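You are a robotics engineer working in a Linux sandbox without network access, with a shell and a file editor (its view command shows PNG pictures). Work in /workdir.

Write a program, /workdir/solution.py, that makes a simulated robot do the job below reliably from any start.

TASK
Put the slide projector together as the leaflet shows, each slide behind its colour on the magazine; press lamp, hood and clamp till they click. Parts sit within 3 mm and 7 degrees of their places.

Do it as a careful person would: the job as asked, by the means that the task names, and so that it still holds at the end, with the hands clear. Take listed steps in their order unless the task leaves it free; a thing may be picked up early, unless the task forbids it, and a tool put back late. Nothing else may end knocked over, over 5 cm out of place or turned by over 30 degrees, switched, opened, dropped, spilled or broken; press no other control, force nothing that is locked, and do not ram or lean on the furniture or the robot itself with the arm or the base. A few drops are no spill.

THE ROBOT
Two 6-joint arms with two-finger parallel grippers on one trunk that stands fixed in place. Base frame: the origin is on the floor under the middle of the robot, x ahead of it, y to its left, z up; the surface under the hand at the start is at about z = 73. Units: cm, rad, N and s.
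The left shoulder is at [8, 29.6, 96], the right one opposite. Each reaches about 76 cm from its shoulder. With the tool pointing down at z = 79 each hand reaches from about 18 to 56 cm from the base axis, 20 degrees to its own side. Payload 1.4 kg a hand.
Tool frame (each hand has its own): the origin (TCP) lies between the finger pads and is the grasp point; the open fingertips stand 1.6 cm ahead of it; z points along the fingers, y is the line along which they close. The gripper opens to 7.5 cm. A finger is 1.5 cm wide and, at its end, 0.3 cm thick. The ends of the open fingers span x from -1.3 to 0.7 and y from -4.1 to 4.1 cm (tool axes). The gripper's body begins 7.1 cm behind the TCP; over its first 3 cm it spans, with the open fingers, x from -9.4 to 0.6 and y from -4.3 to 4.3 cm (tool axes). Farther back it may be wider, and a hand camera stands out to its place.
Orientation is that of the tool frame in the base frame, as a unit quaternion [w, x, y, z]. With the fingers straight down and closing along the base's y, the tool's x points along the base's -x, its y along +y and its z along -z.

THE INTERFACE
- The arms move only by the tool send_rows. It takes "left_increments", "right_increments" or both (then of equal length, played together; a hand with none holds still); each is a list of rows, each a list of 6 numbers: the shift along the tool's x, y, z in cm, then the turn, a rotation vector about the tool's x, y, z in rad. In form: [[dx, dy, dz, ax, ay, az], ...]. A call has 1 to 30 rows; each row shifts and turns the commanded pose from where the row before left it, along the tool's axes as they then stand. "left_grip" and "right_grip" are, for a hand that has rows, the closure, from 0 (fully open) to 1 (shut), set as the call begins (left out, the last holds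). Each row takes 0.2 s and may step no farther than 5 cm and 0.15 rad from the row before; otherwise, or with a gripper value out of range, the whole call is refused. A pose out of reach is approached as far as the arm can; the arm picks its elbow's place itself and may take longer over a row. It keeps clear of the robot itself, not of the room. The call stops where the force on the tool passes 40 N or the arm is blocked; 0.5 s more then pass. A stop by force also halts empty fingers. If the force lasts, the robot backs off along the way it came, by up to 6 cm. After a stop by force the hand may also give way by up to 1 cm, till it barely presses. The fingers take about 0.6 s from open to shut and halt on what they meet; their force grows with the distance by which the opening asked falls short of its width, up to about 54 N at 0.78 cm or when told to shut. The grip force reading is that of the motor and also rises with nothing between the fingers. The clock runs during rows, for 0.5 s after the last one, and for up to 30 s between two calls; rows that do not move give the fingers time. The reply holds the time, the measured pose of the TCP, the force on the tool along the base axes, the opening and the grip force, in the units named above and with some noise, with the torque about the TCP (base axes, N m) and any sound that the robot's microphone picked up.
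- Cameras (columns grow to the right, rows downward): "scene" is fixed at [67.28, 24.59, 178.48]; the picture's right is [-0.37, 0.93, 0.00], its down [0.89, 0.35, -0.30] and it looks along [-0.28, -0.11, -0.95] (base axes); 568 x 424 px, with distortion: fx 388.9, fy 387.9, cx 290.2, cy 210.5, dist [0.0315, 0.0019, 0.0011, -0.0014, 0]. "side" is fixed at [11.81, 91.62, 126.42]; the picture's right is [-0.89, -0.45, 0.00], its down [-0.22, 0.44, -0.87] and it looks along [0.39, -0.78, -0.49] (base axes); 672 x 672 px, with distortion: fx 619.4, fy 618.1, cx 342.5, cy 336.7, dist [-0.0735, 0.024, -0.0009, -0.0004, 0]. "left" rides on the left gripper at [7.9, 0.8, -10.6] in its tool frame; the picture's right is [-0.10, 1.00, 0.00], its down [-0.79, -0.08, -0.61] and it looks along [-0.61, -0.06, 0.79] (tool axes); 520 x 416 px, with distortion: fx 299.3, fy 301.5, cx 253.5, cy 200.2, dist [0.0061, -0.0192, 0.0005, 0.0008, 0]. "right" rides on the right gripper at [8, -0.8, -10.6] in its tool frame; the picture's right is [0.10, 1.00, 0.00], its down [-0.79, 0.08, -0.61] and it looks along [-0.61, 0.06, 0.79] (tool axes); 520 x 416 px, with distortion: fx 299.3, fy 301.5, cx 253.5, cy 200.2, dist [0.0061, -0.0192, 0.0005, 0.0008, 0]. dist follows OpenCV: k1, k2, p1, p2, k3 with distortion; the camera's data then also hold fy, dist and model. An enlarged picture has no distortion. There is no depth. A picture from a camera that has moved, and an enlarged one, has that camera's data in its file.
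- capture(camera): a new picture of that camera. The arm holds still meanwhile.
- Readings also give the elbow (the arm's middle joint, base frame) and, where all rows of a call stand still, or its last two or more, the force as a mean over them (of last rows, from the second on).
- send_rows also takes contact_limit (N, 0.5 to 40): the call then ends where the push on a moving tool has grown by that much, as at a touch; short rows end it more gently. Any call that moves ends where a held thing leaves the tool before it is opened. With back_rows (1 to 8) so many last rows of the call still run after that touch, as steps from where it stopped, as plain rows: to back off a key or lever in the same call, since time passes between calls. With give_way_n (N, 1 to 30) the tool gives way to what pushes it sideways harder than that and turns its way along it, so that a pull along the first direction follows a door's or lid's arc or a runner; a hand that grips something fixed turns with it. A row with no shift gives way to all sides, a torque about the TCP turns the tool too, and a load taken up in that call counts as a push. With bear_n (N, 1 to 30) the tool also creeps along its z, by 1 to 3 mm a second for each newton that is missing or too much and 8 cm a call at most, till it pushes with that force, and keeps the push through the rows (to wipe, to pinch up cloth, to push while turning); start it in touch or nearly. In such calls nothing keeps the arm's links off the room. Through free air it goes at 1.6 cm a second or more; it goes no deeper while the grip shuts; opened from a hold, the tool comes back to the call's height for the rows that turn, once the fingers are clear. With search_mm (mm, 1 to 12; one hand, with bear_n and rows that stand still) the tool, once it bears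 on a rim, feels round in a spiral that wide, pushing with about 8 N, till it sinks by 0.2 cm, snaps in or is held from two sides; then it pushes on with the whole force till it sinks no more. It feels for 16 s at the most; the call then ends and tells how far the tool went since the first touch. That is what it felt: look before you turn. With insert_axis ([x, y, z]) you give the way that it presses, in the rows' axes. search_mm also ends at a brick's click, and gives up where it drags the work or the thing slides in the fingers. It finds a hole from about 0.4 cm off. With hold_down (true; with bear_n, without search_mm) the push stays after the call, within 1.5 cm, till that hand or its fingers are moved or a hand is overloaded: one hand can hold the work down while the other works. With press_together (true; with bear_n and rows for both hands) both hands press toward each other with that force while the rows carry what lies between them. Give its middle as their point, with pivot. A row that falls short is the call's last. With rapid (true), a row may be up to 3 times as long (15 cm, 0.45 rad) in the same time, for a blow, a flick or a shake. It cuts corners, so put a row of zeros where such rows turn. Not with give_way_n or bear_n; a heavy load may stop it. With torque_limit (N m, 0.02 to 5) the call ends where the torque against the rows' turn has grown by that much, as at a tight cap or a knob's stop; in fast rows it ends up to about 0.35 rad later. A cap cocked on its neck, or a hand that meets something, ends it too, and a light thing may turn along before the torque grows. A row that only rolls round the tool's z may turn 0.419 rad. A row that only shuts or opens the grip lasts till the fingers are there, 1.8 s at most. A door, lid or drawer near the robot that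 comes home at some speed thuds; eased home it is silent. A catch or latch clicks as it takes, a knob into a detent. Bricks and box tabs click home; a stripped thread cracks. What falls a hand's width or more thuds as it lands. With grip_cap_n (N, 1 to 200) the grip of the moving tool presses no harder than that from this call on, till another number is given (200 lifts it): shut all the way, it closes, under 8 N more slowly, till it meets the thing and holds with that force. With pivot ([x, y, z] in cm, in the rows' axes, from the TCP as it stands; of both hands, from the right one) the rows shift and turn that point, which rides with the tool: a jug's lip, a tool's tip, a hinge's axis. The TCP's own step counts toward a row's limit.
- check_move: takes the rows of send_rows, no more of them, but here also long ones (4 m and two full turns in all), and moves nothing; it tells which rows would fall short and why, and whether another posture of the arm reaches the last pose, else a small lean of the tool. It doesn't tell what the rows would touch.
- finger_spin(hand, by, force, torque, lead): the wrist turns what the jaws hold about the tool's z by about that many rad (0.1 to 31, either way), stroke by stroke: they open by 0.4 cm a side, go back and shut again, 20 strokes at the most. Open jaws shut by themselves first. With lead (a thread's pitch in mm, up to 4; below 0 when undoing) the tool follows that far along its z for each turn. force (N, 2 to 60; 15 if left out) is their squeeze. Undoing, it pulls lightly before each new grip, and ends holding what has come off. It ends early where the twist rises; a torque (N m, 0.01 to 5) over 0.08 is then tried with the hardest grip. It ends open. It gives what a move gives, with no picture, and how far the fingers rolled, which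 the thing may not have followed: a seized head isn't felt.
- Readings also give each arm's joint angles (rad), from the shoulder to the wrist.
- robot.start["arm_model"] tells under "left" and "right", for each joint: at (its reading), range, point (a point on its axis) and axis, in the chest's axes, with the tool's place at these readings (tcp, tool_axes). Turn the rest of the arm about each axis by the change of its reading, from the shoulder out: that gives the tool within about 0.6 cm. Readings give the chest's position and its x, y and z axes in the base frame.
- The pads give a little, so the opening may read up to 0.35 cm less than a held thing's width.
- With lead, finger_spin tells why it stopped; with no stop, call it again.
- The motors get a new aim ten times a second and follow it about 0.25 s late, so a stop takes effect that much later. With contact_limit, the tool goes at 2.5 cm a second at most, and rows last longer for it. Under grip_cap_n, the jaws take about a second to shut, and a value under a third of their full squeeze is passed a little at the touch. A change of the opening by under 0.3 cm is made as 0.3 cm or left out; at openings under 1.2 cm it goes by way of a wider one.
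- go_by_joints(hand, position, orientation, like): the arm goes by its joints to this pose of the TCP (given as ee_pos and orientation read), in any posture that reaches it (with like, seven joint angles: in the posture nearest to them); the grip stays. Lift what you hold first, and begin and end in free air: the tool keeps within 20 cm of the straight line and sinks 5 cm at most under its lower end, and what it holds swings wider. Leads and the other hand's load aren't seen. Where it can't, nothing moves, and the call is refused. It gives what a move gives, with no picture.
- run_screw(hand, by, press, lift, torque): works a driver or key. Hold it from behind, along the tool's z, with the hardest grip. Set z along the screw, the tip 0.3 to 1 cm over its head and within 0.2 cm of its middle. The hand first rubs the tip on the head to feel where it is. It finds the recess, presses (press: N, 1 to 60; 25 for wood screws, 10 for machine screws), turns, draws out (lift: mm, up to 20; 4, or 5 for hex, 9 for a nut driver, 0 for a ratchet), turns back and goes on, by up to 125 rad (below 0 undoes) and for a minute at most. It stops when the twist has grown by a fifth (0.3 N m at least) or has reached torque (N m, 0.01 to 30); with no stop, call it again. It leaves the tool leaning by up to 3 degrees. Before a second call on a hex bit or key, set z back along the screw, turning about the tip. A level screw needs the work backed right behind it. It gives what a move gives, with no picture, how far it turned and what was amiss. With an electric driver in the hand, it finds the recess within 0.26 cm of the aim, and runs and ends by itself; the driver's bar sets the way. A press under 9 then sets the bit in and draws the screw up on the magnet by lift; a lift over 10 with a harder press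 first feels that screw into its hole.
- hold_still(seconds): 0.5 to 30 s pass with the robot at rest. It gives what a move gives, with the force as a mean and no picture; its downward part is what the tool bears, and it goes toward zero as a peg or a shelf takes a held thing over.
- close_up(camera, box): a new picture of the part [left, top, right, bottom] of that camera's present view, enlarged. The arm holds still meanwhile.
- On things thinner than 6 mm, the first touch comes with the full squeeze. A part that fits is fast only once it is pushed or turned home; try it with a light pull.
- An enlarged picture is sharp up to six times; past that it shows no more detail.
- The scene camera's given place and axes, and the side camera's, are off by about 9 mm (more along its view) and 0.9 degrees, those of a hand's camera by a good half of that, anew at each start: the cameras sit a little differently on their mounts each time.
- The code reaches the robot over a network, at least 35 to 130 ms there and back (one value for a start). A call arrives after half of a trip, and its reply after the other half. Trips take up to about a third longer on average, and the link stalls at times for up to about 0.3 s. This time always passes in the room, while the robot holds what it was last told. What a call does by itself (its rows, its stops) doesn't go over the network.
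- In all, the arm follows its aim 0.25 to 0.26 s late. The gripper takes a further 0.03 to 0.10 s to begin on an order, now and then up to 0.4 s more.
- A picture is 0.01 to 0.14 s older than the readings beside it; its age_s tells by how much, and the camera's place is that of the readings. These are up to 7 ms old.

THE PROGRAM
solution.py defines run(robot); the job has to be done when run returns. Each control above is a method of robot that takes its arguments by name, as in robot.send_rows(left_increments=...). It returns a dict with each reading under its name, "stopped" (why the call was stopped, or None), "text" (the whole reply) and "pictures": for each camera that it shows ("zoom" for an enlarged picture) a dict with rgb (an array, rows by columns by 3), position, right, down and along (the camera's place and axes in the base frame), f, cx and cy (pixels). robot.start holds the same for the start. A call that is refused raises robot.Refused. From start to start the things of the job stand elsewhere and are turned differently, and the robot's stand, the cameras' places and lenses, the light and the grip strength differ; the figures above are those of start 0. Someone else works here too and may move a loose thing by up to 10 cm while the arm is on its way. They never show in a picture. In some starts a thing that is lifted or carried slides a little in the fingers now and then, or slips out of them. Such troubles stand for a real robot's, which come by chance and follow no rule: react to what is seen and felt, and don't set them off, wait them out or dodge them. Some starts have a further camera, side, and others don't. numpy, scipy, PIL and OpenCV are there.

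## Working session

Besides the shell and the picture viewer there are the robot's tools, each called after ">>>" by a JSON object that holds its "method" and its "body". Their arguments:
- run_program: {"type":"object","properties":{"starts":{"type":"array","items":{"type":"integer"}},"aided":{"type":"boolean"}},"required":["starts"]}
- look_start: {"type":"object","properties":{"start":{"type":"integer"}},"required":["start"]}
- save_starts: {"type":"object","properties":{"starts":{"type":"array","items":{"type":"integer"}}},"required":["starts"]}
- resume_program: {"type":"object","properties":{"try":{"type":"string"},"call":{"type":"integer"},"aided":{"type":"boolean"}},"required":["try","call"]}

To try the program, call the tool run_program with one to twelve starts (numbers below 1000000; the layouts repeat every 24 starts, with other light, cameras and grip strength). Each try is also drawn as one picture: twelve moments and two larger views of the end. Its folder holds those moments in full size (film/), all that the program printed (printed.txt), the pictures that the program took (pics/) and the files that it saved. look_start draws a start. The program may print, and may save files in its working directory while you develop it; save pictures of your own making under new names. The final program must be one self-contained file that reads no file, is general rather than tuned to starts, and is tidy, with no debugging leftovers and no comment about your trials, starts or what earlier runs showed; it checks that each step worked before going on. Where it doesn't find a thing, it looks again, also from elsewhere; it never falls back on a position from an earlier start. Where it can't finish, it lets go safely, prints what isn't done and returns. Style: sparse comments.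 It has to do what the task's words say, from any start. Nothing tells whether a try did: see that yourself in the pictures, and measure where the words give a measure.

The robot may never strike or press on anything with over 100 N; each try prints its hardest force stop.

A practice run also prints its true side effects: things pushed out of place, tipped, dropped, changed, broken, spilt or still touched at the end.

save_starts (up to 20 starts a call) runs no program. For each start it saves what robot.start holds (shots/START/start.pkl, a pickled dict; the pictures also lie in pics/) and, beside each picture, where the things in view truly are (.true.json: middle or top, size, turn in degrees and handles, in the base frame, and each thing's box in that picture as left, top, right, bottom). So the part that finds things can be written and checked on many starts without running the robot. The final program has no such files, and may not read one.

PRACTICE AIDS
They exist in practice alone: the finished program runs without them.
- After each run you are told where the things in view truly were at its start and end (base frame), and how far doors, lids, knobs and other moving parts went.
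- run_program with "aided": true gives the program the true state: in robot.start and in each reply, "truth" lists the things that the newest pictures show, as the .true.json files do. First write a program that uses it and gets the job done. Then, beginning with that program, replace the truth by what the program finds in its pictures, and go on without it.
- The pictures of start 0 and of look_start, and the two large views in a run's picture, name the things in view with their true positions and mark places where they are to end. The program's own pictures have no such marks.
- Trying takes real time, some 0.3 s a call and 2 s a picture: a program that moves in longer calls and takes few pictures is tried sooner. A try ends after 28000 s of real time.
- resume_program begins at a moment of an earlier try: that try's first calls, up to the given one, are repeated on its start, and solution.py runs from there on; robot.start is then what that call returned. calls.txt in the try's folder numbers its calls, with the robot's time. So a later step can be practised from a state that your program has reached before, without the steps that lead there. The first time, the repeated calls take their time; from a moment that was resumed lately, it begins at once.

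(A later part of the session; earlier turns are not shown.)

View /workdir/v/m0.png

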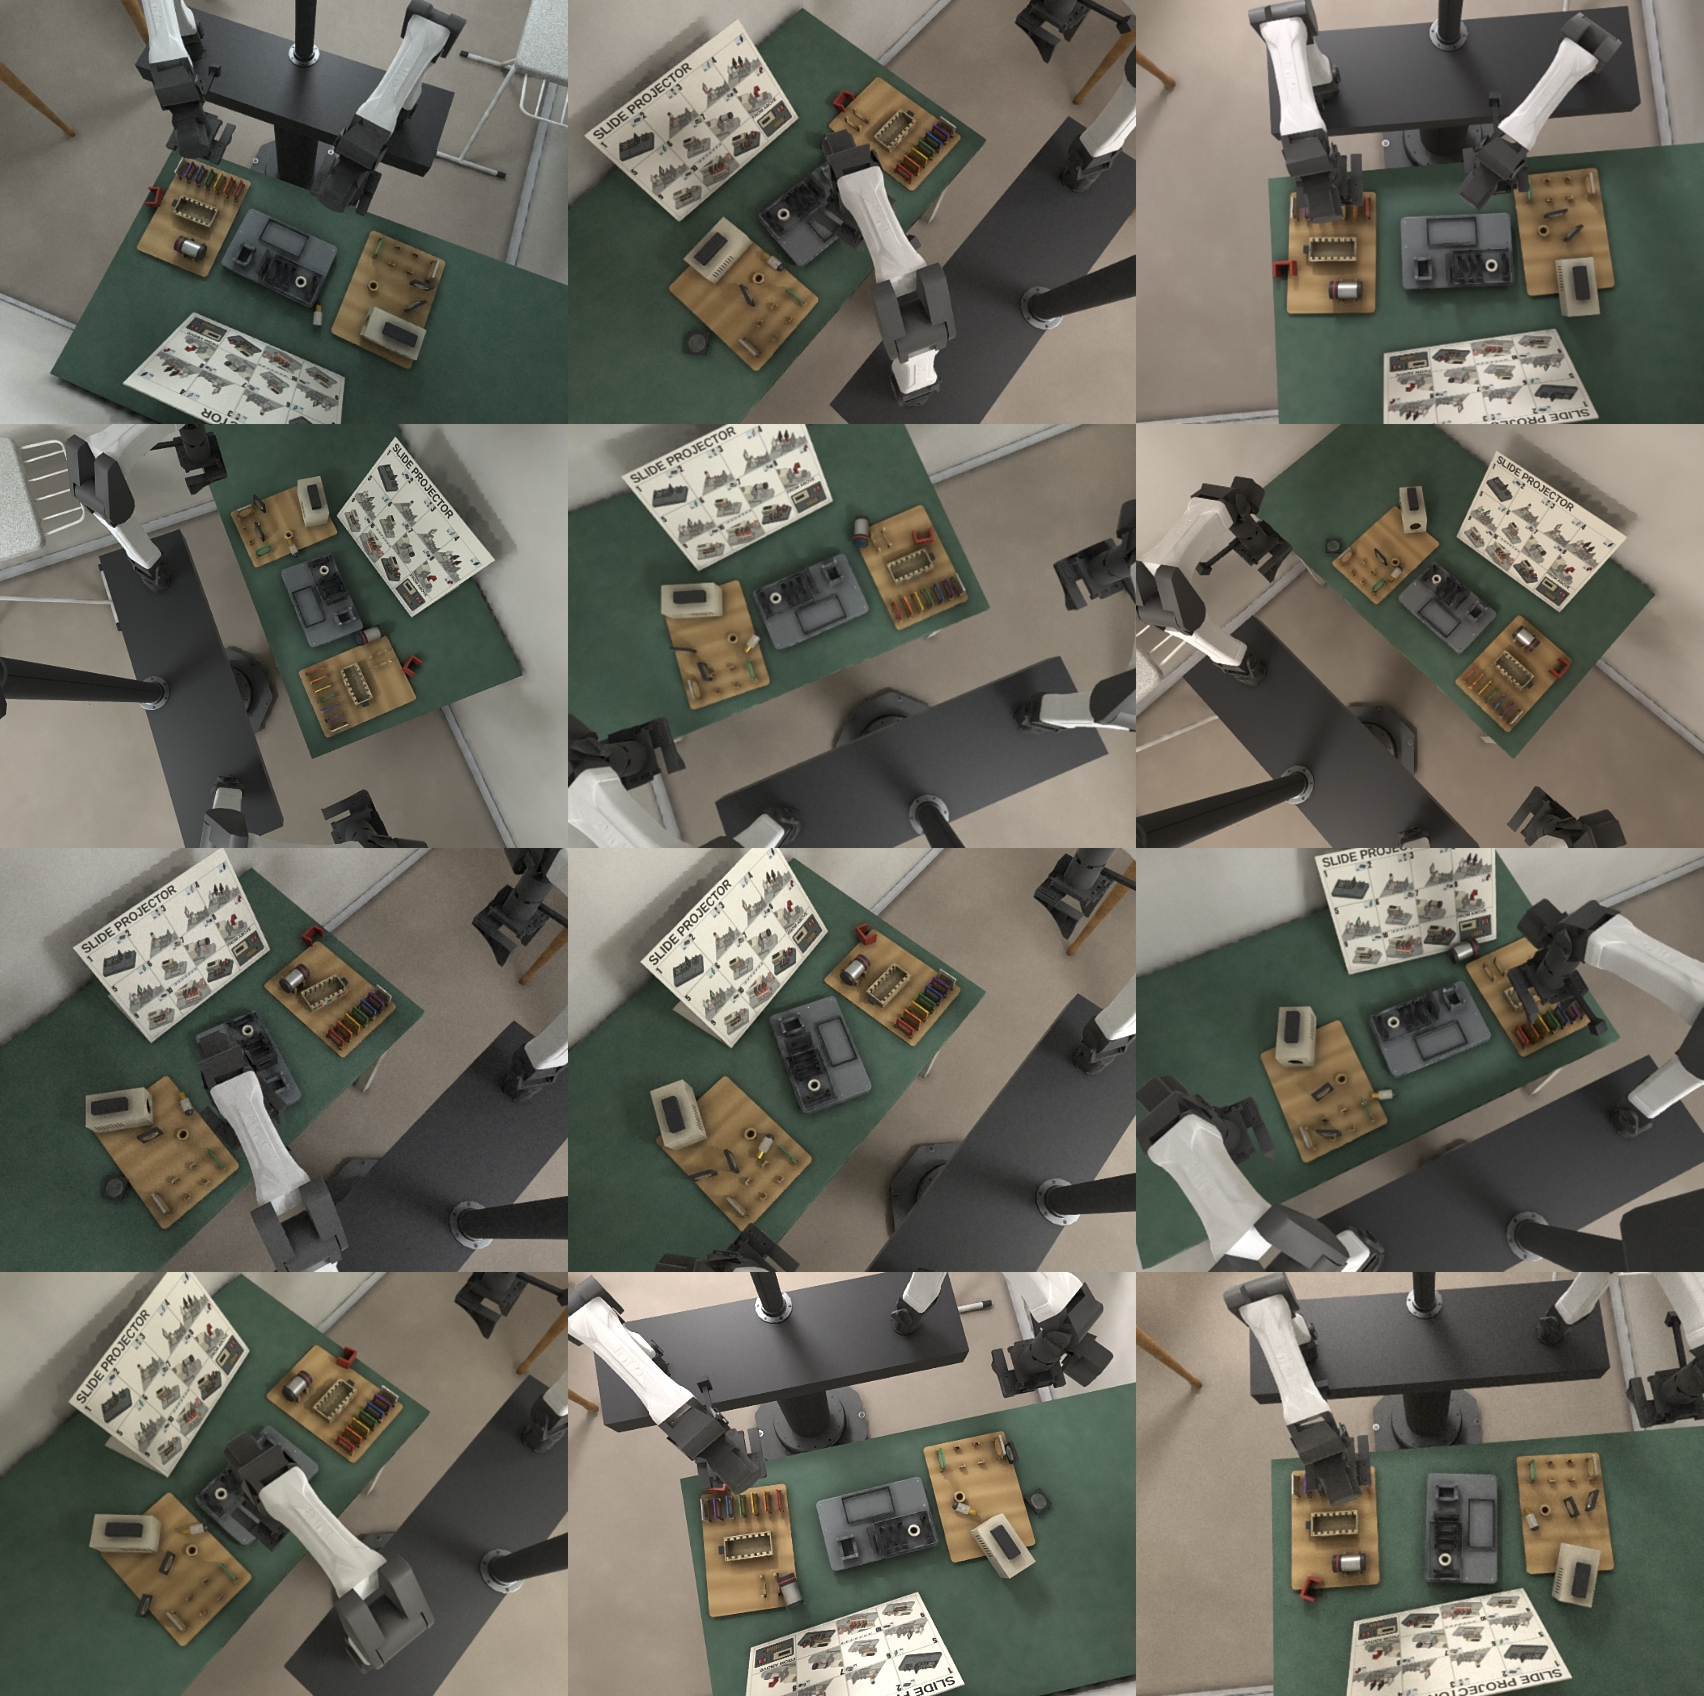

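```bash
cd /workdir; python3 -c "
import json
names=['slide projector','lamp mirror','heat filter','condenser','projection lens','slide magazine','green slide','projector lamp','lamp hood']
for s in range(40):
    t=json.load(open(f'shots/{s}/pics/000_scene.true.json'))['things']
    out=f'{s:2d} n{len(t)}'
    for n in names:
        for x in t:
            if x['name']==n: out+=' | %s %.0f,%.0f,%.1f y%d%s'%(n.split()[-1][:4] if n!='green slide' else 'gr',*x['centre'],x['yaw'],' t%d'%x['tilt'] if x['tilt']>2 else '')
    print(out)
"
```

```text
 0 n16 | proj 51,14,77.8 y-94 | mirr 39,53,76.3 y-93 | filt 39,38,76.3 y-93 | cond 50,52,76.3 y49 | cond 44,52,76.3 y1 | lens 57,-8,76.3 y-91 | maga 47,-13,75.1 y-91 | gr 37,-12,76.3 y-91 | lamp 62,30,74.1 y106 t90 | hood 58,48,78.1 y-93
 1 n16 | proj 49,12,77.8 y-98 | mirr 38,47,76.3 y-89 | filt 38,32,76.3 y-89 | cond 47,40,76.3 y70 | cond 48,55,73.7 y-66 t91 | lens 58,-4,75.2 y-157 t76 | maga 49,-18,75.1 y-90 | gr 39,-18,76.3 y-90 | lamp 48,30,74.9 y92 t90 | hood 59,36,78.1 y-87
 2 n16 | proj 46,-2,77.8 y-92 | mirr 33,32,76.3 y-89 | filt 33,17,76.3 y-89 | cond 45,26,76.3 y40 | cond 39,23,76.3 y-172 | lens 54,-30,76.3 y-94 | maga 44,-33,75.1 y-94 | gr 34,-32,76.3 y-94 | lamp 30,5,74.1 y-95 t90 | hood 58,26,78.1 y0
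 3 n16 | proj 50,11,77.8 y-90 | mirr 37,47,76.3 y-87 | filt 38,32,76.3 y-87 | cond 42,48,76.3 y23 | cond 39,39,76.3 y-171 | lens 59,-5,75.2 y-179 t101 | maga 49,-18,75.1 y-88 | gr 39,-18,76.3 y-88 | lamp 47,30,74.9 y3 t90 | hood 59,42,78.1 y81
 4 n16 | proj 54,7,77.8 y-88 | mirr 43,43,76.3 y-94 | filt 42,28,76.3 y-94 | cond 47,39,76.3 y-88 | cond 54,42,76.3 y-27 | lens 67,-13,75.8 y155 t15 | maga 53,-22,75.1 y-88 | gr 43,-22,76.3 y-88 | lamp 50,25,74.9 y33 t90 | hood 65,35,78.1 y71
 5 n16 | proj 59,7,77.8 y-89 | mirr 49,42,76.3 y-90 | filt 49,28,76.3 y-90 | cond 57,34,76.3 y-4 | cond 49,50,73.7 y-56 t89 | lens 68,-18,76.3 y-91 | maga 58,-22,75.1 y-91 | gr 48,-21,76.3 y-91 | lamp 56,27,74.9 y98 t90 | hood 76,38,78.0 y-128 t6
 6 n16 | proj 55,8,77.8 y162 | mirr 43,43,76.3 y-93 | filt 42,28,76.3 y-93 | cond 57,36,76.3 y164 | cond 54,49,73.8 y87 t94 | lens 64,-18,76.3 y-90 | maga 56,-22,75.1 y-103 | gr 44,-22,76.3 y-90 | lamp 58,25,74.9 y71 t90 | hood 67,37,78.1 y-125
 7 n16 | proj 56,4,77.8 y-29 | mirr 45,42,76.3 y-92 | filt 44,27,76.3 y-92 | cond 56,43,76.3 y-33 | cond 53,36,76.3 y-115 | lens 64,-19,76.3 y-89 | maga 54,-21,75.1 y89 | gr 44,-23,76.3 y-89 | lamp 50,30,74.9 y33 t90 | hood 69,37,78.1 y-28
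 8 n16 | proj 47,-4,77.8 y-93 | mirr 34,34,76.3 y-89 | filt 34,19,76.3 y-89 | cond 33,29,76.3 y153 | cond 43,27,76.3 y-166 | lens 63,-22,75.2 y-88 t124 | maga 45,-32,75.1 y-88 | gr 35,-32,76.3 y-88 | lamp 36,14,74.4 y19 t97 | hood 58,27,78.1 y156
 9 n16 | proj 49,17,77.8 y-90 | mirr 40,53,76.3 y-93 | filt 39,38,76.3 y-93 | cond 48,55,76.3 y28 | cond 51,45,76.3 y-157 | lens 59,-9,76.3 y-89 | maga 49,-13,75.1 y-89 | gr 39,-13,76.3 y-89 | lamp 52,36,74.9 y110 t90 | hood 62,47,78.1 y40
10 n16 | proj 51,13,77.8 y-88 | mirr 39,48,76.3 y-90 | filt 39,32,76.3 y-90 | cond 41,50,76.3 y94 | cond 54,54,73.7 y122 t89 | lens 62,-10,76.0 y-170 t11 | maga 50,-19,75.1 y-95 | gr 40,-18,76.3 y-95 | lamp 52,35,74.9 y146 t90 | hood 63,41,78.1 y19
11 n16 | proj 51,5,77.8 y174 | mirr 39,39,76.3 y-92 | filt 38,24,76.3 y-92 | cond 48,32,76.3 y-74 | cond 47,38,76.3 y-113 | lens 58,-23,76.3 y-91 | maga 47,-27,75.1 y-91 | gr 37,-27,76.3 y-91 | lamp 50,22,74.9 y106 t90 | hood 64,31,78.1 y163 t6
12 n16 | proj 46,7,77.8 y-85 | mirr 34,42,76.3 y-84 | filt 35,27,76.3 y-84 | cond 44,43,76.3 y-39 | cond 42,32,76.3 y-144 | lens 58,-8,75.2 y4 t169 | maga 42,-24,75.1 y-97 | gr 32,-22,76.3 y-97 | lamp 47,27,74.9 y115 t90 | hood 53,37,78.1 y-84
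13 n16 | proj 55,1,77.8 y24 | mirr 44,38,76.3 y-90 | filt 44,22,76.3 y-90 | cond 46,40,76.3 y-93 | cond 50,32,76.3 y-103 | lens 64,-10,75.2 y-7 t148 | maga 54,-28,75.1 y-90 | gr 44,-28,76.3 y-90 | lamp 58,14,74.1 y-31 t90 | hood 66,23,78.1 y2
14 n16 | proj 54,0,77.8 y-4 | mirr 44,40,76.3 y-90 t3 | filt 44,25,76.3 y-90 | cond 44,37,75.8 y-102 t45 | cond 54,39,76.3 y-60 | lens 65,-18,76.0 y-164 | maga 53,-28,75.1 y-91 | gr 43,-27,76.3 y-91 | lamp 46,22,74.9 y-135 t90 | hood 61,22,78.1 y-130
15 n16 | proj 44,6,77.8 y-90 | mirr 34,40,76.3 y-88 | filt 35,25,76.3 y-88 | cond 48,35,76.3 y-9 | cond 42,39,76.3 y-147 | lens 54,-12,75.7 y-37 t35 | maga 44,-23,75.1 y-90 | gr 34,-23,76.3 y-90 | lamp 41,26,74.9 y81 t90 | hood 62,36,77.9 y41 t5
16 n16 | proj 50,-0,77.8 y-92 | mirr 39,38,76.3 y-90 | filt 39,22,76.3 y-90 | cond 50,36,76.3 y5 | cond 44,45,73.7 y-161 t89 | lens 59,-25,76.3 y-93 | maga 49,-29,75.1 y-93 | gr 39,-28,76.3 y-93 | lamp 58,15,74.1 y127 t90 | hood 66,32,78.0 y-98 t10
17 n16 | proj 53,8,77.8 y-93 | mirr 38,48,76.3 y-88 | filt 38,33,76.3 y-88 | cond 52,50,76.3 y55 | cond 54,37,76.3 y118 | lens 59,-14,76.3 y-90 | maga 49,-18,75.1 y-90 | gr 39,-18,76.3 y-90 | lamp 36,27,74.1 y-97 t90 | hood 65,43,78.0 y9 t6
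18 n16 | proj 54,16,77.8 y-92 | mirr 45,51,76.3 y-87 | filt 46,36,76.3 y-87 | cond 60,41,76.3 y156 | cond 55,59,73.7 y-128 t90 | lens 67,-4,76.0 y114 | maga 53,-12,75.1 y-96 | gr 43,-11,76.3 y-96 | lamp 52,35,74.9 y-16 t90 | hood 70,46,78.1 y103
19 n16 | proj 48,4,77.8 y-95 | mirr 34,42,76.3 y-90 | filt 34,28,76.3 y-90 | cond 56,45,76.3 y-140 | cond 41,46,75.5 y88 | lens 54,-19,76.3 y-90 | maga 44,-23,75.1 y-90 | gr 34,-23,76.3 y-90 | lamp 52,19,74.1 y75 t90 | hood 62,35,77.9 y172 t5
20 n16 | proj 54,0,77.8 y161 | mirr 44,38,76.3 y-90 | filt 44,22,76.3 y-90 | cond 59,42,75.5 y93 | cond 52,33,76.3 y-123 | lens 64,-24,76.3 y-90 | maga 54,-28,75.1 y-90 | gr 44,-28,76.3 y-90 | lamp 57,16,74.1 y150 t90 | hood 64,23,78.1 y-160
21 n16 | proj 51,1,77.8 y-97 | mirr 40,38,76.3 y-94 | filt 39,23,76.3 y-94 | cond 46,38,76.3 y-6 | cond 47,28,76.3 y137 | lens 58,-24,76.3 y-90 | maga 48,-28,75.1 y-90 | gr 38,-28,76.3 y-90 | lamp 54,24,74.9 y124 t90 | hood 62,28,78.1 y-103
22 n16 | proj 62,2,77.8 y-97 | mirr 49,38,76.3 y-90 | filt 49,22,76.3 y-90 | cond 49,44,73.7 y6 t89 | cond 61,44,73.8 y90 t93 | lens 78,-8,75.2 y159 t13 | maga 59,-28,75.1 y-90 | gr 49,-28,76.3 y-90 | lamp 52,26,74.9 y91 t90 | hood 74,31,78.1 y42
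23 n16 | proj 55,11,77.8 y-172 | mirr 45,46,76.3 y-93 | filt 44,31,76.3 y-93 | cond 58,37,76.3 y-164 | cond 54,49,76.3 y52 | lens 64,-13,76.3 y-92 | maga 54,-16,75.1 y-92 | gr 44,-16,76.3 y-92 | lamp 54,33,76.8 y-93 | hood 66,38,78.1 y93
24 n16 | proj 51,14,77.8 y-94 | mirr 39,53,76.3 y-93 | filt 39,38,76.3 y-93 | cond 50,52,76.3 y49 | cond 44,52,76.3 y1 | lens 57,-8,76.3 y-91 | maga 47,-13,75.1 y-91 | gr 37,-12,76.3 y-91 | lamp 62,30,74.1 y106 t90 | hood 58,48,78.1 y-93
25 n16 | proj 49,12,77.8 y-98 | mirr 38,47,76.3 y-89 | filt 38,32,76.3 y-89 | cond 47,40,76.3 y70 | cond 48,55,73.7 y-66 t91 | lens 58,-4,75.2 y-157 t76 | maga 49,-18,75.1 y-90 | gr 39,-18,76.3 y-90 | lamp 48,30,74.9 y92 t90 | hood 59,36,78.1 y-87
26 n16 | proj 46,-2,77.8 y-92 | mirr 33,32,76.3 y-89 | filt 33,17,76.3 y-89 | cond 45,26,76.3 y40 | cond 39,23,76.3 y-172 | lens 54,-30,76.3 y-94 | maga 44,-33,75.1 y-94 | gr 34,-32,76.3 y-94 | lamp 30,5,74.1 y-95 t90 | hood 58,26,78.1 y0
27 n16 | proj 50,11,77.8 y-90 | mirr 37,47,76.3 y-87 | filt 38,32,76.3 y-87 | cond 42,48,76.3 y23 | cond 39,39,76.3 y-171 | lens 59,-5,75.2 y-179 t101 | maga 49,-18,75.1 y-88 | gr 39,-18,76.3 y-88 | lamp 47,30,74.9 y3 t90 | hood 59,42,78.1 y81
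28 n16 | proj 54,7,77.8 y-88 | mirr 43,43,76.3 y-94 | filt 42,28,76.3 y-94 | cond 47,39,76.3 y-88 | cond 54,42,76.3 y-27 | lens 67,-13,75.8 y155 t15 | maga 53,-22,75.1 y-88 | gr 43,-22,76.3 y-88 | lamp 50,25,74.9 y33 t90 | hood 65,35,78.1 y71
29 n16 | proj 59,7,77.8 y-89 | mirr 49,42,76.3 y-90 | filt 49,28,76.3 y-90 | cond 57,34,76.3 y-4 | cond 49,50,73.7 y-56 t89 | lens 68,-18,76.3 y-91 | maga 58,-22,75.1 y-91 | gr 48,-21,76.3 y-91 | lamp 56,27,74.9 y98 t90 | hood 76,38,78.0 y-128 t6
30 n16 | proj 55,8,77.8 y162 | mirr 43,43,76.3 y-93 | filt 42,28,76.3 y-93 | cond 57,36,76.3 y164 | cond 54,49,73.8 y87 t94 | lens 64,-18,76.3 y-90 | maga 56,-22,75.1 y-103 | gr 44,-22,76.3 y-90 | lamp 58,25,74.9 y71 t90 | hood 67,37,78.1 y-125
31 n16 | proj 56,4,77.8 y-29 | mirr 45,42,76.3 y-92 | filt 44,27,76.3 y-92 | cond 56,43,76.3 y-33 | cond 53,36,76.3 y-115 | lens 64,-19,76.3 y-89 | maga 54,-21,75.1 y89 | gr 44,-23,76.3 y-89 | lamp 50,30,74.9 y33 t90 | hood 69,37,78.1 y-28
32 n16 | proj 47,-4,77.8 y-93 | mirr 34,34,76.3 y-89 | filt 34,19,76.3 y-89 | cond 33,29,76.3 y153 | cond 43,27,76.3 y-166 | lens 63,-22,75.2 y-88 t124 | maga 45,-32,75.1 y-88 | gr 35,-32,76.3 y-88 | lamp 36,14,74.4 y19 t97 | hood 58,27,78.1 y156
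33 n16 | proj 49,17,77.8 y-90 | mirr 40,53,76.3 y-93 | filt 39,38,76.3 y-93 | cond 48,55,76.3 y28 | cond 51,45,76.3 y-157 | lens 59,-9,76.3 y-89 | maga 49,-13,75.1 y-89 | gr 39,-13,76.3 y-89 | lamp 52,36,74.9 y110 t90 | hood 62,47,78.1 y40
34 n16 | proj 51,13,77.8 y-88 | mirr 39,48,76.3 y-90 | filt 39,32,76.3 y-90 | cond 41,50,76.3 y94 | cond 54,54,73.7 y122 t89 | lens 62,-10,76.0 y-170 t11 | maga 50,-19,75.1 y-95 | gr 40,-18,76.3 y-95 | lamp 52,35,74.9 y146 t90 | hood 63,41,78.1 y19
35 n16 | proj 51,5,77.8 y174 | mirr 39,39,76.3 y-92 | filt 38,24,76.3 y-92 | cond 48,32,76.3 y-74 | cond 47,38,76.3 y-113 | lens 58,-23,76.3 y-91 | maga 47,-27,75.1 y-91 | gr 37,-27,76.3 y-91 | lamp 50,22,74.9 y106 t90 | hood 64,31,78.1 y163 t6
36 n16 | proj 46,7,77.8 y-85 | mirr 34,42,76.3 y-84 | filt 35,27,76.3 y-84 | cond 44,43,76.3 y-39 | cond 42,32,76.3 y-144 | lens 58,-8,75.2 y4 t169 | maga 42,-24,75.1 y-97 | gr 32,-22,76.3 y-97 | lamp 47,27,74.9 y115 t90 | hood 53,37,78.1 y-84
37 n16 | proj 55,1,77.8 y24 | mirr 44,38,76.3 y-90 | filt 44,22,76.3 y-90 | cond 46,40,76.3 y-93 | cond 50,32,76.3 y-103 | lens 64,-10,75.2 y-7 t148 | maga 54,-28,75.1 y-90 | gr 44,-28,76.3 y-90 | lamp 58,14,74.1 y-31 t90 | hood 66,23,78.1 y2
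38 n16 | proj 54,0,77.8 y-4 | mirr 44,40,76.3 y-90 t3 | filt 44,25,76.3 y-90 | cond 44,37,75.8 y-102 t45 | cond 54,39,76.3 y-60 | lens 65,-18,76.0 y-164 | maga 53,-28,75.1 y-91 | gr 43,-27,76.3 y-91 | lamp 46,22,74.9 y-135 t90 | hood 61,22,78.1 y-130
39 n16 | proj 44,6,77.8 y-90 | mirr 34,40,76.3 y-88 | filt 35,25,76.3 y-88 | cond 48,35,76.3 y-9 | cond 42,39,76.3 y-147 | lens 54,-12,75.7 y-37 t35 | maga 44,-23,75.1 y-90 | gr 34,-23,76.3 y-90 | lamp 41,26,74.9 y81 t90 | hood 62,36,77.9 y41 t5
```

```bash
cd /workdir; cat > solution.py <<'EOF'
import numpy as np
from scipy.spatial.transform import Rotation as Rot

def pose(r, h):
    q = r[h + '_orientation']
    return np.array(r[h + '_ee_pos']), Rot.from_quat([q[1], q[2], q[3], q[0]])

def rows_to(p0, R0, p1, R1, step=4.0, ang=0.14):
    rv = (R0.inv() * R1).as_rotvec()
    n = int(max(1, np.ceil(np.linalg.norm(p1 - p0) / step), np.ceil(np.linalg.norm(rv) / ang)))
    rows = []
    R = R0
    for i in range(n):
        rows.append(list(R.inv().apply((p1 - p0) / n)) + list(rv / n))
        R = R * Rot.from_rotvec(rv / n)
    return rows

def run(robot):
    r = robot.start
    z = robot.close_up(camera='side', box=[0, 140, 300, 420])
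    print(z['text'])
    print({k: v for k, v in z['pictures']['zoom'].items() if k != 'rgb'}, z['pictures']['zoom']['rgb'].shape)
    down = Rot.from_quat([0, 1, 0, 0])
    p, R = pose(r, 'left')
    R1 = Rot.from_euler('y', -25, degrees=True) * down
    p1 = np.array([55, 15, 100.])
    r = robot.send_rows(left_increments=rows_to(p, R, p1, R1))
    print(r['text'], list(r['pictures']))
    r = robot.capture(camera='left')
    print(r['text'])
    for x in (60, 190, 320):
        for y in (0, 100, 200):
            robot.close_up(camera='left', box=[x, y, x + 140, y + 112])
EOF
```

```text
(no output)
```

>>> {"method": "run_program", "body": {"starts": [0], "aided": true}}

```text
start 0: the program ran to its end; ended at 3 s after 12 calls; force stops 0; side effects: none; picture: runs/003_start0/film.png
truly, at the start (base frame, cm): slide projector middle [50.6, 14.5, 77.8], turned -94.0 degrees; lamp mirror middle [39.3, 53.4, 76.3], turned -93.0 degrees; condenser middle [49.9, 51.7, 76.3], turned 49.0 degrees; heat filter middle [38.6, 38.4, 76.3], turned -93.0 degrees; condenser middle [44.2, 51.8, 76.3], turned 1.0 degrees; projection lens middle [57.4, -8.5, 76.3], turned -91.0 degrees; slide magazine middle [47.4, -12.6, 75.1], turned -91.0 degrees; green slide middle [37.4, -12.2, 76.3], turned -91.0 degrees; red slide middle [37.5, -3.2, 76.3], turned -91.0 degrees; white slide middle [37.3, -21.2, 76.3], turned -91.0 degrees; blue slide middle [37.4, -15.2, 76.3], turned -91.0 degrees; yellow slide middle [37.5, -9.2, 76.3], turned -91.0 degrees; purple slide middle [37.4, -18.2, 76.3], turned -91.0 degrees; orange slide middle [37.5, -6.2, 76.3], turned -91.0 degrees; projector lamp middle [61.5, 29.6, 74.1], turned 106.0 degrees; lamp hood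 middle [58.4, 47.9, 78.1], turned -93.0 degrees
truly, at the end (base frame, cm): slide projector middle [50.6, 14.5, 77.8], turned -94.0 degrees; lamp mirror middle [39.3, 53.4, 76.3], turned -93.0 degrees; condenser middle [49.9, 51.7, 76.3], turned 49.0 degrees; heat filter middle [38.6, 38.4, 76.3], turned -93.0 degrees; condenser middle [44.2, 51.8, 76.3], turned 1.0 degrees; projection lens middle [57.4, -8.5, 76.3], turned -91.0 degrees; slide magazine middle [47.4, -12.6, 75.1], turned -91.0 degrees; green slide middle [37.4, -12.2, 76.3], turned -91.0 degrees; red slide middle [37.5, -3.2, 76.3], turned -91.0 degrees; white slide middle [37.3, -21.2, 76.3], turned -91.0 degrees; blue slide middle [37.4, -15.2, 76.3], turned -91.0 degrees; yellow slide middle [37.5, -9.2, 76.3], turned -91.0 degrees; purple slide middle [37.4, -18.2, 76.3], turned -91.0 degrees; orange slide middle [37.5, -6.2, 76.3], turned -91.0 degrees; projector lamp middle [61.5, 29.6, 74.1], turned 106.0 degrees; lamp hood middle [58.4, 47.9, 78.1], turned -93.0 degrees
2.17 times; it has an f, cx and cy of its own
{'position': array([ 11.81,  91.62, 126.42]), 'right': array([-0.8918, -0.4525,  0.    ]), 'down': array([-0.2217,  0.437 , -0.8717]), 'along': array([ 0.3944, -0.7773, -0.4901]), 'f': 1347.0, 'cx': 764.4, 'cy': 462.6, 'age_s': 0.087} (672, 672, 3)
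clock: 2.1
left_ee_pos: [55.11, 15.15, 100.07]
left_orientation: [0.219, 0.0, 0.976, -0.003]
left_wrist_force: [-2.1, 1.0, -0.3]
left_moment: [-0.02, -0.03, -0.04]
left_opening: 7.49
left_grasp_force: 0.1
left_joint angles: [0.311, 0.908, 0.0, 0.431, 1.379, 1.698, 0.283]
left_elbow: [27.69, 23.0, 112.29]
right_ee_pos: [32.1, -9.12, 95.99]
right_orientation: [0.001, -0.001, 1.0, -0.002]
right_wrist_force: [0.1, 0.0, -0.4]
right_moment: [-0.01, 0.01, -0.03]
right_opening: 7.49
right_grasp_force: 0.1
right_joint angles: [0.602, 0.379, 0.0, 1.45, 1.312, 1.574, 0.6]
right_elbow: [15.69, -23.27, 120.51]
left joints allow a turn about the tool's z of: [2.443, -1.745]
chest position: [-0.0, -0.01, 96.01]
chest axes: [[1.0, 0.0, 0.0001], [0.0, 1.0, 0.0], [-0.0001, 0.0, 1.0]] []
taken
```

```bash
cd /workdir; ls -R runs/003_start0; cat runs/003_start0/calls.txt
```

```text
runs/003_start0:
calls.txt
film
film.png
pics
printed.txt
solution.py

runs/003_start0/film:
00_0s.png
01_0s.png
02_0s.png
03_0s.png
04_0s.png
05_0s.png
06_3s.png
07_3s.png
08_3s.png
09_3s.png
10_3s.png
11_3s.png

runs/003_start0/pics:
000_left.json
000_left.png
000_right.json
000_right.png
000_scene.json
000_scene.png
000_side.json
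000_side.png
001_zoom.json
001_zoom.png
003_left.json
003_left.png
004_zoom.json
004_zoom.png
005_zoom.json
005_zoom.png
006_zoom.json
006_zoom.png
007_zoom.json
007_zoom.png
008_zoom.json
008_zoom.png
009_zoom.json
009_zoom.png
010_zoom.json
010_zoom.png
011_zoom.json
011_zoom.png
012_zoom.json
012_zoom.png
1 0.1 s close_up
2 2.1 s send_rows
3 2.1 s capture
4 2.2 s close_up
5 2.2 s close_up
6 2.3 s close_up
7 2.4 s close_up
8 2.4 s close_up
9 2.5 s close_up
10 2.5 s close_up
11 2.6 s close_up
12 2.7 s close_up
```

View /workdir/runs/003_start0/film.png

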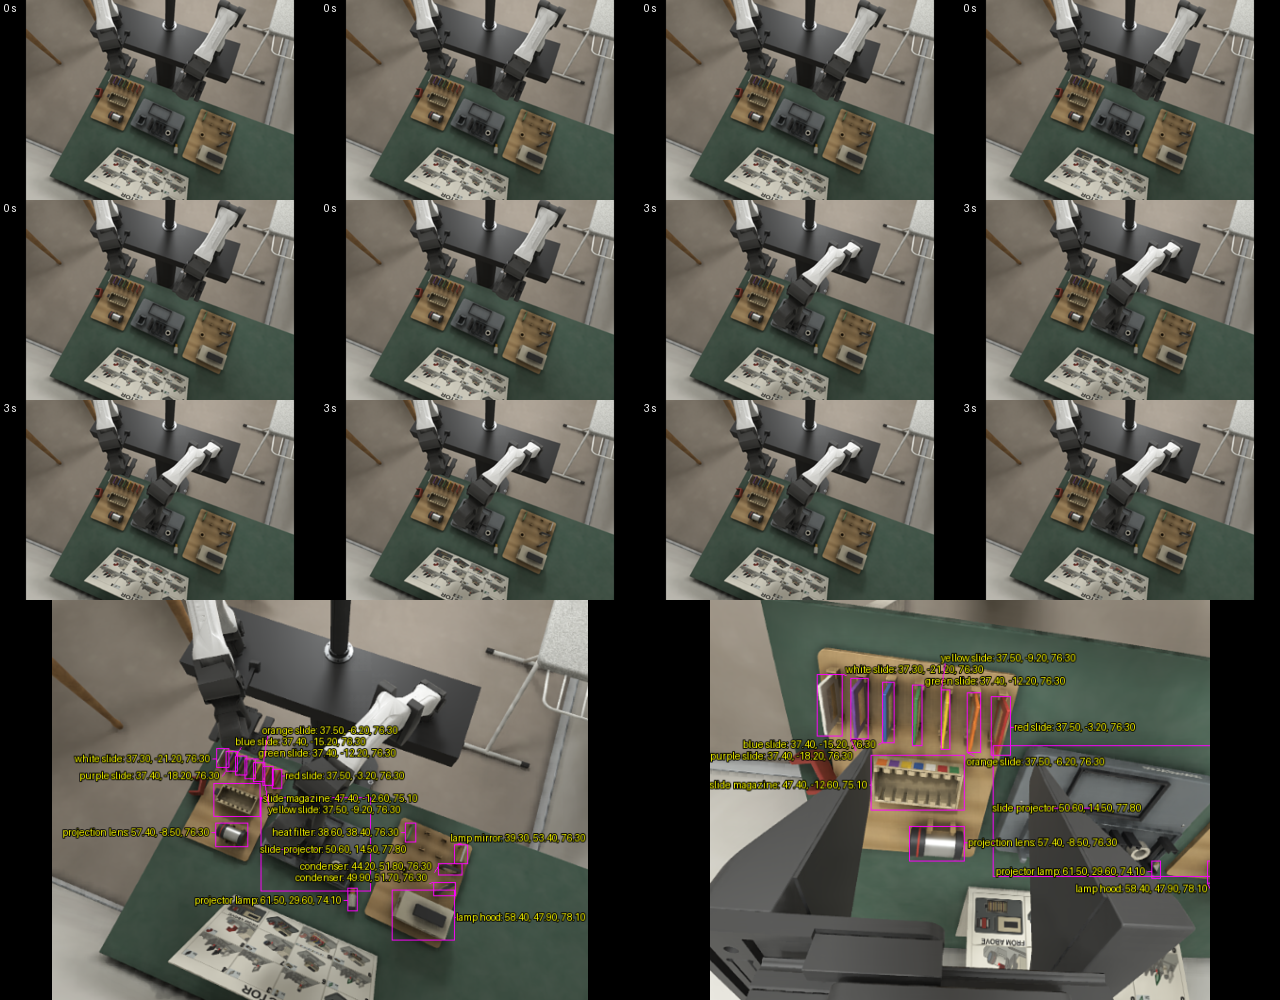

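View /workdir/runs/003_start0/pics/001_zoom.png

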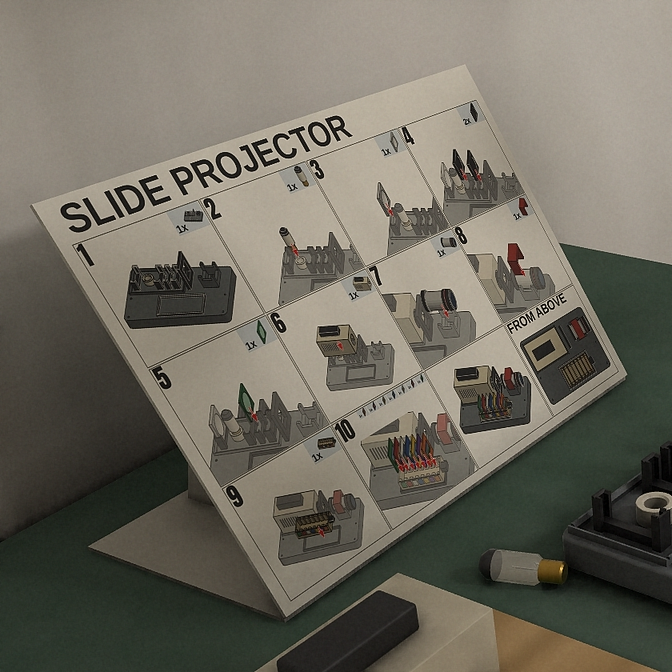

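View /workdir/runs/003_start0/pics/003_left.png

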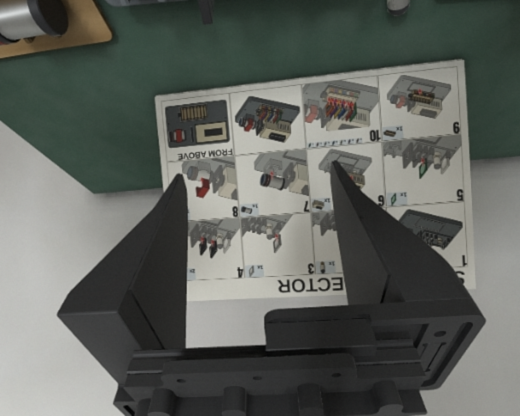

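```bash
cd /workdir; cat > exp_head.py <<'EOF'
import numpy as np
from scipy.spatial.transform import Rotation as Rot

def pose(r, h):
    q = r[h + '_orientation']
    return np.array(r[h + '_ee_pos']), Rot.from_quat([q[1], q[2], q[3], q[0]])

def rows_to(p0, R0, p1, R1, step=4.0, ang=0.14):
    rv = (R0.inv() * R1).as_rotvec()
    n = int(max(1, np.ceil(np.linalg.norm(p1 - p0) / step), np.ceil(np.linalg.norm(rv) / ang)))
    rows = []
    R = R0
    for i in range(n):
        rows.append(list(R.inv().apply((p1 - p0) / n)) + list(rv / n))
        R = R * Rot.from_rotvec(rv / n)
    return rows
down = Rot.from_quat([0, 1, 0, 0])
def go(robot, r, h, p1, R1, **k):
    p, R = pose(r, h)
    return robot.send_rows(**{h + '_increments': rows_to(p, R, np.array(p1, float), R1)}, **k)
def proj(pic, P):
    d = np.array(P) - pic['position']
    z = d @ pic['along']
    return np.array([pic['cx'] + pic['f'] * (d @ pic['right']) / z, pic['cy'] + pic['f'] * (d @ pic['down']) / z])
def zoom(robot, cam, pic, P, w):
    u = proj(pic, P)
    return robot.close_up(camera=cam, box=[int(u[0] - w / 2), int(u[1] - w * .4), int(u[0] + w / 2), int(u[1] + w * .4)])
EOF
cp exp_head.py solution.py; cat >> solution.py <<'EOF'
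def run(robot):
    r = robot.start
    r = go(robot, r, 'left', [57, 15, 104], Rot.from_euler('y', -50, degrees=True) * down)
    print(r['text'])
    r = robot.capture(camera='left')
    r = go(robot, r, 'left', [60, 15, 110], Rot.from_euler('y', -45, degrees=True) * down)
    r = robot.capture(camera='left')
EOF
python3 - <<'EOF'
import json,numpy as np
c=json.load(open('/workdir/runs/003_start0/pics/003_left.json'))
s=json.load(open('/workdir/runs/003_start0/pics/001_zoom.json'))
def ray(c,u):
    d=np.array(c['along'])+np.array(c['right'])*(u[0]-c['cx'])/c['f']+np.array(c['down'])*(u[1]-c['cy'])/c['f']
    return np.array(c['position']),d/np.linalg.norm(d)
def tri(*rs):
    A=sum(np.eye(3)-np.outer(d,d) for p,d in rs);b=sum((np.eye(3)-np.outer(d,d))@p for p,d in rs)
    return np.linalg.solve(A,b)
print(tri(ray(c,(465,60)),ray(s,(287,617))),tri(ray(c,(155,96)),ray(s,(626,375))),tri(ray(c,(475,286)),ray(s,(32,203))))
EOF
```

```text
[71.87767975 41.78131696 74.42609699] [71.5238753   1.41801974 75.0889499 ] [86.41600297 41.81317949 99.99814145]
```

```bash
cd /workdir; cp exp_head.py solution.py; cat >> solution.py <<'EOF'
def run(robot):
    r = robot.start
    b0, b1, t0 = np.array([71.9,41.8,74.5]), np.array([71.5,1.4,74.8]), np.array([86.4,41.8,100])
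    for row, v in enumerate((0.70, 0.42, 0.15)):
        mid = b0 + (b1 - b0) * .5 + (t0 - b0) * v
        cam = np.array([52, 21, 104.])
        d = mid - cam
        a = np.degrees(np.arctan2(d[0], -d[2])) + 17 - 37.6
        R = Rot.from_euler('y', -a, degrees=True) * down
        p = cam - R.apply([7.9, .8, -10.6])
        r = go(robot, r, 'left', p, R)
        print(p, a, r['left_ee_pos'], r['stopped'])
        pic = robot.capture(camera='left')['pictures']['left']
        for u in (0.14, 0.38, 0.62, 0.86):
            zoom(robot, 'left', pic, b0 + (b1 - b0) * u + (t0 - b0) * v, 130)
EOF
```

```text
(no output)
```

>>> {"method": "run_program", "body": {"starts": [0], "aided": true}}

```text
start 0: the program crashed; ended at 4 s after 9 calls; force stops 0; side effects: none; picture: runs/004_start0/film.png
truly, at the start (base frame, cm): slide projector middle [50.6, 14.5, 77.8], turned -94.0 degrees; lamp mirror middle [39.3, 53.4, 76.3], turned -93.0 degrees; condenser middle [49.9, 51.7, 76.3], turned 49.0 degrees; heat filter middle [38.6, 38.4, 76.3], turned -93.0 degrees; condenser middle [44.2, 51.8, 76.3], turned 1.0 degrees; projection lens middle [57.4, -8.5, 76.3], turned -91.0 degrees; slide magazine middle [47.4, -12.6, 75.1], turned -91.0 degrees; green slide middle [37.4, -12.2, 76.3], turned -91.0 degrees; red slide middle [37.5, -3.2, 76.3], turned -91.0 degrees; white slide middle [37.3, -21.2, 76.3], turned -91.0 degrees; blue slide middle [37.4, -15.2, 76.3], turned -91.0 degrees; yellow slide middle [37.5, -9.2, 76.3], turned -91.0 degrees; purple slide middle [37.4, -18.2, 76.3], turned -91.0 degrees; orange slide middle [37.5, -6.2, 76.3], turned -91.0 degrees; projector lamp middle [61.5, 29.6, 74.1], turned 106.0 degrees;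 lamp hood middle [58.4, 47.9, 78.1], turned -93.0 degrees
truly, at the end (base frame, cm): slide projector middle [50.6, 14.5, 77.8], turned -94.0 degrees; lamp mirror middle [39.3, 53.4, 76.3], turned -93.0 degrees; condenser middle [49.9, 51.7, 76.3], turned 49.0 degrees; heat filter middle [38.6, 38.4, 76.3], turned -93.0 degrees; condenser middle [44.2, 51.8, 76.3], turned 1.0 degrees; projection lens middle [57.4, -8.5, 76.3], turned -91.0 degrees; slide magazine middle [47.4, -12.6, 75.1], turned -91.0 degrees; green slide middle [37.4, -12.2, 76.3], turned -91.0 degrees; red slide middle [37.5, -3.2, 76.3], turned -91.0 degrees; white slide middle [37.3, -21.2, 76.3], turned -91.0 degrees; blue slide middle [37.4, -15.2, 76.3], turned -91.0 degrees; yellow slide middle [37.5, -9.2, 76.3], turned -91.0 degrees; purple slide middle [37.4, -18.2, 76.3], turned -91.0 degrees; orange slide middle [37.5, -6.2, 76.3], turned -91.0 degrees; projector lamp middle [61.5, 29.6, 74.1], turned 106.0 degrees; lamp hood middle [58.4, 47.9, 78.1], turned -93.0 degrees
[ 65.17029324  20.2        102.85397384] 48.33034007237858 [65.04, 20.17, 102.92] None
[64.44151564 20.2        99.53024737] 33.542073679344035 [64.89, 20.21, 102.01] None
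Traceback (most recent call last):
  File "solution.py", line 42, in run
    zoom(robot, 'left', pic, b0 + (b1 - b0) * u + (t0 - b0) * v, 130)
    ~~~~^^^^^^^^^^^^^^^^^^^^^^^^^^^^^^^^^^^^^^^^^^^^^^^^^^^^^^^^^^^^^
  File "solution.py", line 27, in zoom
    return robot.close_up(camera=cam, box=[int(u[0] - w / 2), int(u[1] - w * .4), int(u[0] + w / 2), int(u[1] + w * .4)])
           ~~~~~~~~~~~~~~^^^^^^^^^^^^^^^^^^^^^^^^^^^^^^^^^^^^^^^^^^^^^^^^^^^^^^^^^^^^^^^^^^^^^^^^^^^^^^^^^^^^^^^^^^^^^^^^
Refused: -29 is not a number from 0 to 416
```

```bash
cd /workdir; ls runs/004_start0/pics; python3 -c "
import cv2,numpy as np
ims=[cv2.imread(f'runs/004_start0/pics/00{k}_zoom.png')[::-1,::-1] for k in (3,4,5,6)]
print(ims[0].shape)
cv2.imwrite('v/a.png',np.vstack([np.hstack(ims[:2]),np.hstack(ims[2:])]))
"
```

```text
000_left.json
000_left.png
000_right.json
000_right.png
000_scene.json
000_scene.png
000_side.json
000_side.png
002_left.json
002_left.png
003_zoom.json
003_zoom.png
004_zoom.json
004_zoom.png
005_zoom.json
005_zoom.png
006_zoom.json
006_zoom.png
008_left.json
008_left.png
(417, 520, 3)
```

View /workdir/v/a.png

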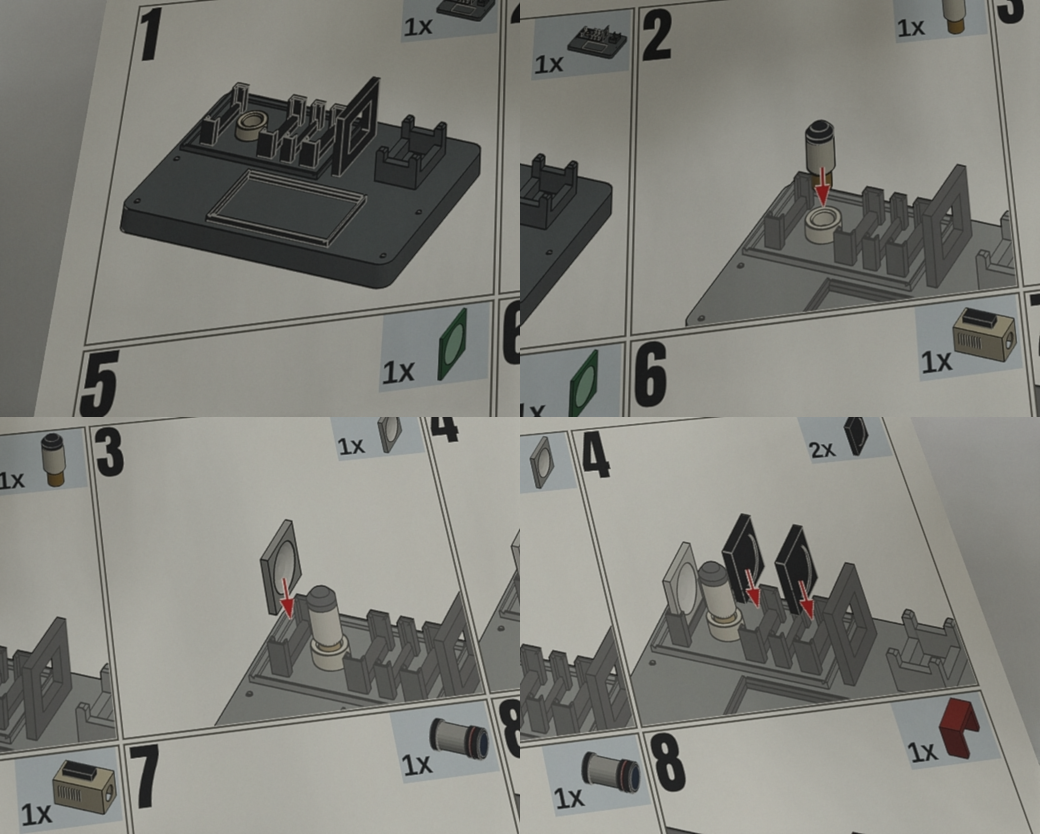

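```bash
cd /workdir; python3 - <<'EOF'
s=open('exp_head.py').read()
s=s[:s.index('def zoom')]+'''def zoom(robot, cam, pic, P, w):
    u = proj(pic, P)
    H, W = pic['rgb'].shape[:2]
    h = w * H / W
    x0 = int(np.clip(u[0] - w / 2, 0, W - w - 1)); y0 = int(np.clip(u[1] - h / 2, 0, H - h - 1))
    return robot.close_up(camera=cam, box=[x0, y0, int(x0 + w), int(y0 + h)])
'''
open('exp_head.py','w').write(s)
EOF
cp exp_head.py solution.py; cat >> solution.py <<'EOF'
def run(robot):
    r = robot.start
    b0, b1, t0 = np.array([71.9,41.8,74.5]), np.array([71.5,1.4,74.8]), np.array([86.4,41.8,100])
    for row, v in enumerate((0.42, 0.15)):
        mid = b0 + (b1 - b0) * .5 + (t0 - b0) * v
        cam = np.array([48, 21, 100.])
        d = mid - cam
        a = np.degrees(np.arctan2(d[0], -d[2])) + 15 - 37.6
        R = Rot.from_euler('y', -a, degrees=True) * down
        p = cam - R.apply([7.9, .8, -10.6])
        r = go(robot, r, 'left', p, R)
        print(p, a, r['left_ee_pos'], r['stopped'])
        pic = robot.capture(camera='left')['pictures']['left']
        for u in (0.14, 0.38, 0.62, 0.86):
            zoom(robot, 'left', pic, b0 + (b1 - b0) * u + (t0 - b0) * v, 120)
    r = go(robot, r, 'left', [35,30,100], down)
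    r = go(robot, r, 'left', [30,60,100], down)
    pic = robot.capture(camera='scene')['pictures']['scene']
    for P in ([50.6,14.5,76],[47,-14,75],[47,47,75]):
        zoom(robot,'scene',pic,P,140)
    pic = robot.capture(camera='side')['pictures']['side']
    for P in ([50.6,14.5,76],[47,-14,75],[47,47,75]):
        zoom(robot,'side',pic,P,200)
    pic = robot.capture(camera='right')['pictures']['right']
    for P in ([47.4, -12.6, 75.1],[57.4, -8.5, 76.3],[37.4, -12.2, 76.3],[47,-25,75]):
        zoom(robot,'right',pic,P,140)
EOF
```

```text
(no output)
```

>>> {"method": "run_program", "body": {"starts": [0]}}

```text
start 0: the program ran to its end; ended at 9 s after 27 calls; force stops 0; side effects: none; picture: runs/005_start0/film.png
truly, at the start (base frame, cm): slide projector middle [50.6, 14.5, 77.8], turned -94.0 degrees; lamp mirror middle [39.3, 53.4, 76.3], turned -93.0 degrees; condenser middle [49.9, 51.7, 76.3], turned 49.0 degrees; heat filter middle [38.6, 38.4, 76.3], turned -93.0 degrees; condenser middle [44.2, 51.8, 76.3], turned 1.0 degrees; projection lens middle [57.4, -8.5, 76.3], turned -91.0 degrees; slide magazine middle [47.4, -12.6, 75.1], turned -91.0 degrees; green slide middle [37.4, -12.2, 76.3], turned -91.0 degrees; red slide middle [37.5, -3.2, 76.3], turned -91.0 degrees; white slide middle [37.3, -21.2, 76.3], turned -91.0 degrees; blue slide middle [37.4, -15.2, 76.3], turned -91.0 degrees; yellow slide middle [37.5, -9.2, 76.3], turned -91.0 degrees; purple slide middle [37.4, -18.2, 76.3], turned -91.0 degrees; orange slide middle [37.5, -6.2, 76.3], turned -91.0 degrees; projector lamp middle [61.5, 29.6, 74.1], turned 106.0 degrees; lamp hood middle [58.4, 47.9, 78.1], turned -93.0 degrees
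truly, at the end (base frame, cm): slide projector middle [50.6, 14.5, 77.8], turned -94.0 degrees; lamp mirror middle [39.3, 53.4, 76.3], turned -93.0 degrees; condenser middle [49.9, 51.7, 76.3], turned 49.0 degrees; heat filter middle [38.6, 38.4, 76.3], turned -93.0 degrees; condenser middle [44.2, 51.8, 76.3], turned 1.0 degrees; projection lens middle [57.4, -8.5, 76.3], turned -91.0 degrees; slide magazine middle [47.4, -12.6, 75.1], turned -91.0 degrees; green slide middle [37.4, -12.2, 76.3], turned -91.0 degrees; red slide middle [37.5, -3.2, 76.3], turned -91.0 degrees; white slide middle [37.3, -21.2, 76.3], turned -91.0 degrees; blue slide middle [37.4, -15.2, 76.3], turned -91.0 degrees; yellow slide middle [37.5, -9.2, 76.3], turned -91.0 degrees; purple slide middle [37.4, -18.2, 76.3], turned -91.0 degrees; orange slide middle [37.5, -6.2, 76.3], turned -91.0 degrees; projector lamp middle [61.5, 29.6, 74.1], turned 106.0 degrees; lamp hood middle [58.4, 47.9, 78.1], turned -93.0 degrees
[60.92757045 20.2        97.23451227] 41.22864846800038 [60.78, 20.52, 97.29] None
[59.91629291 20.2        94.27531981] 27.6434695058987 [60.02, 19.96, 94.28] None
```

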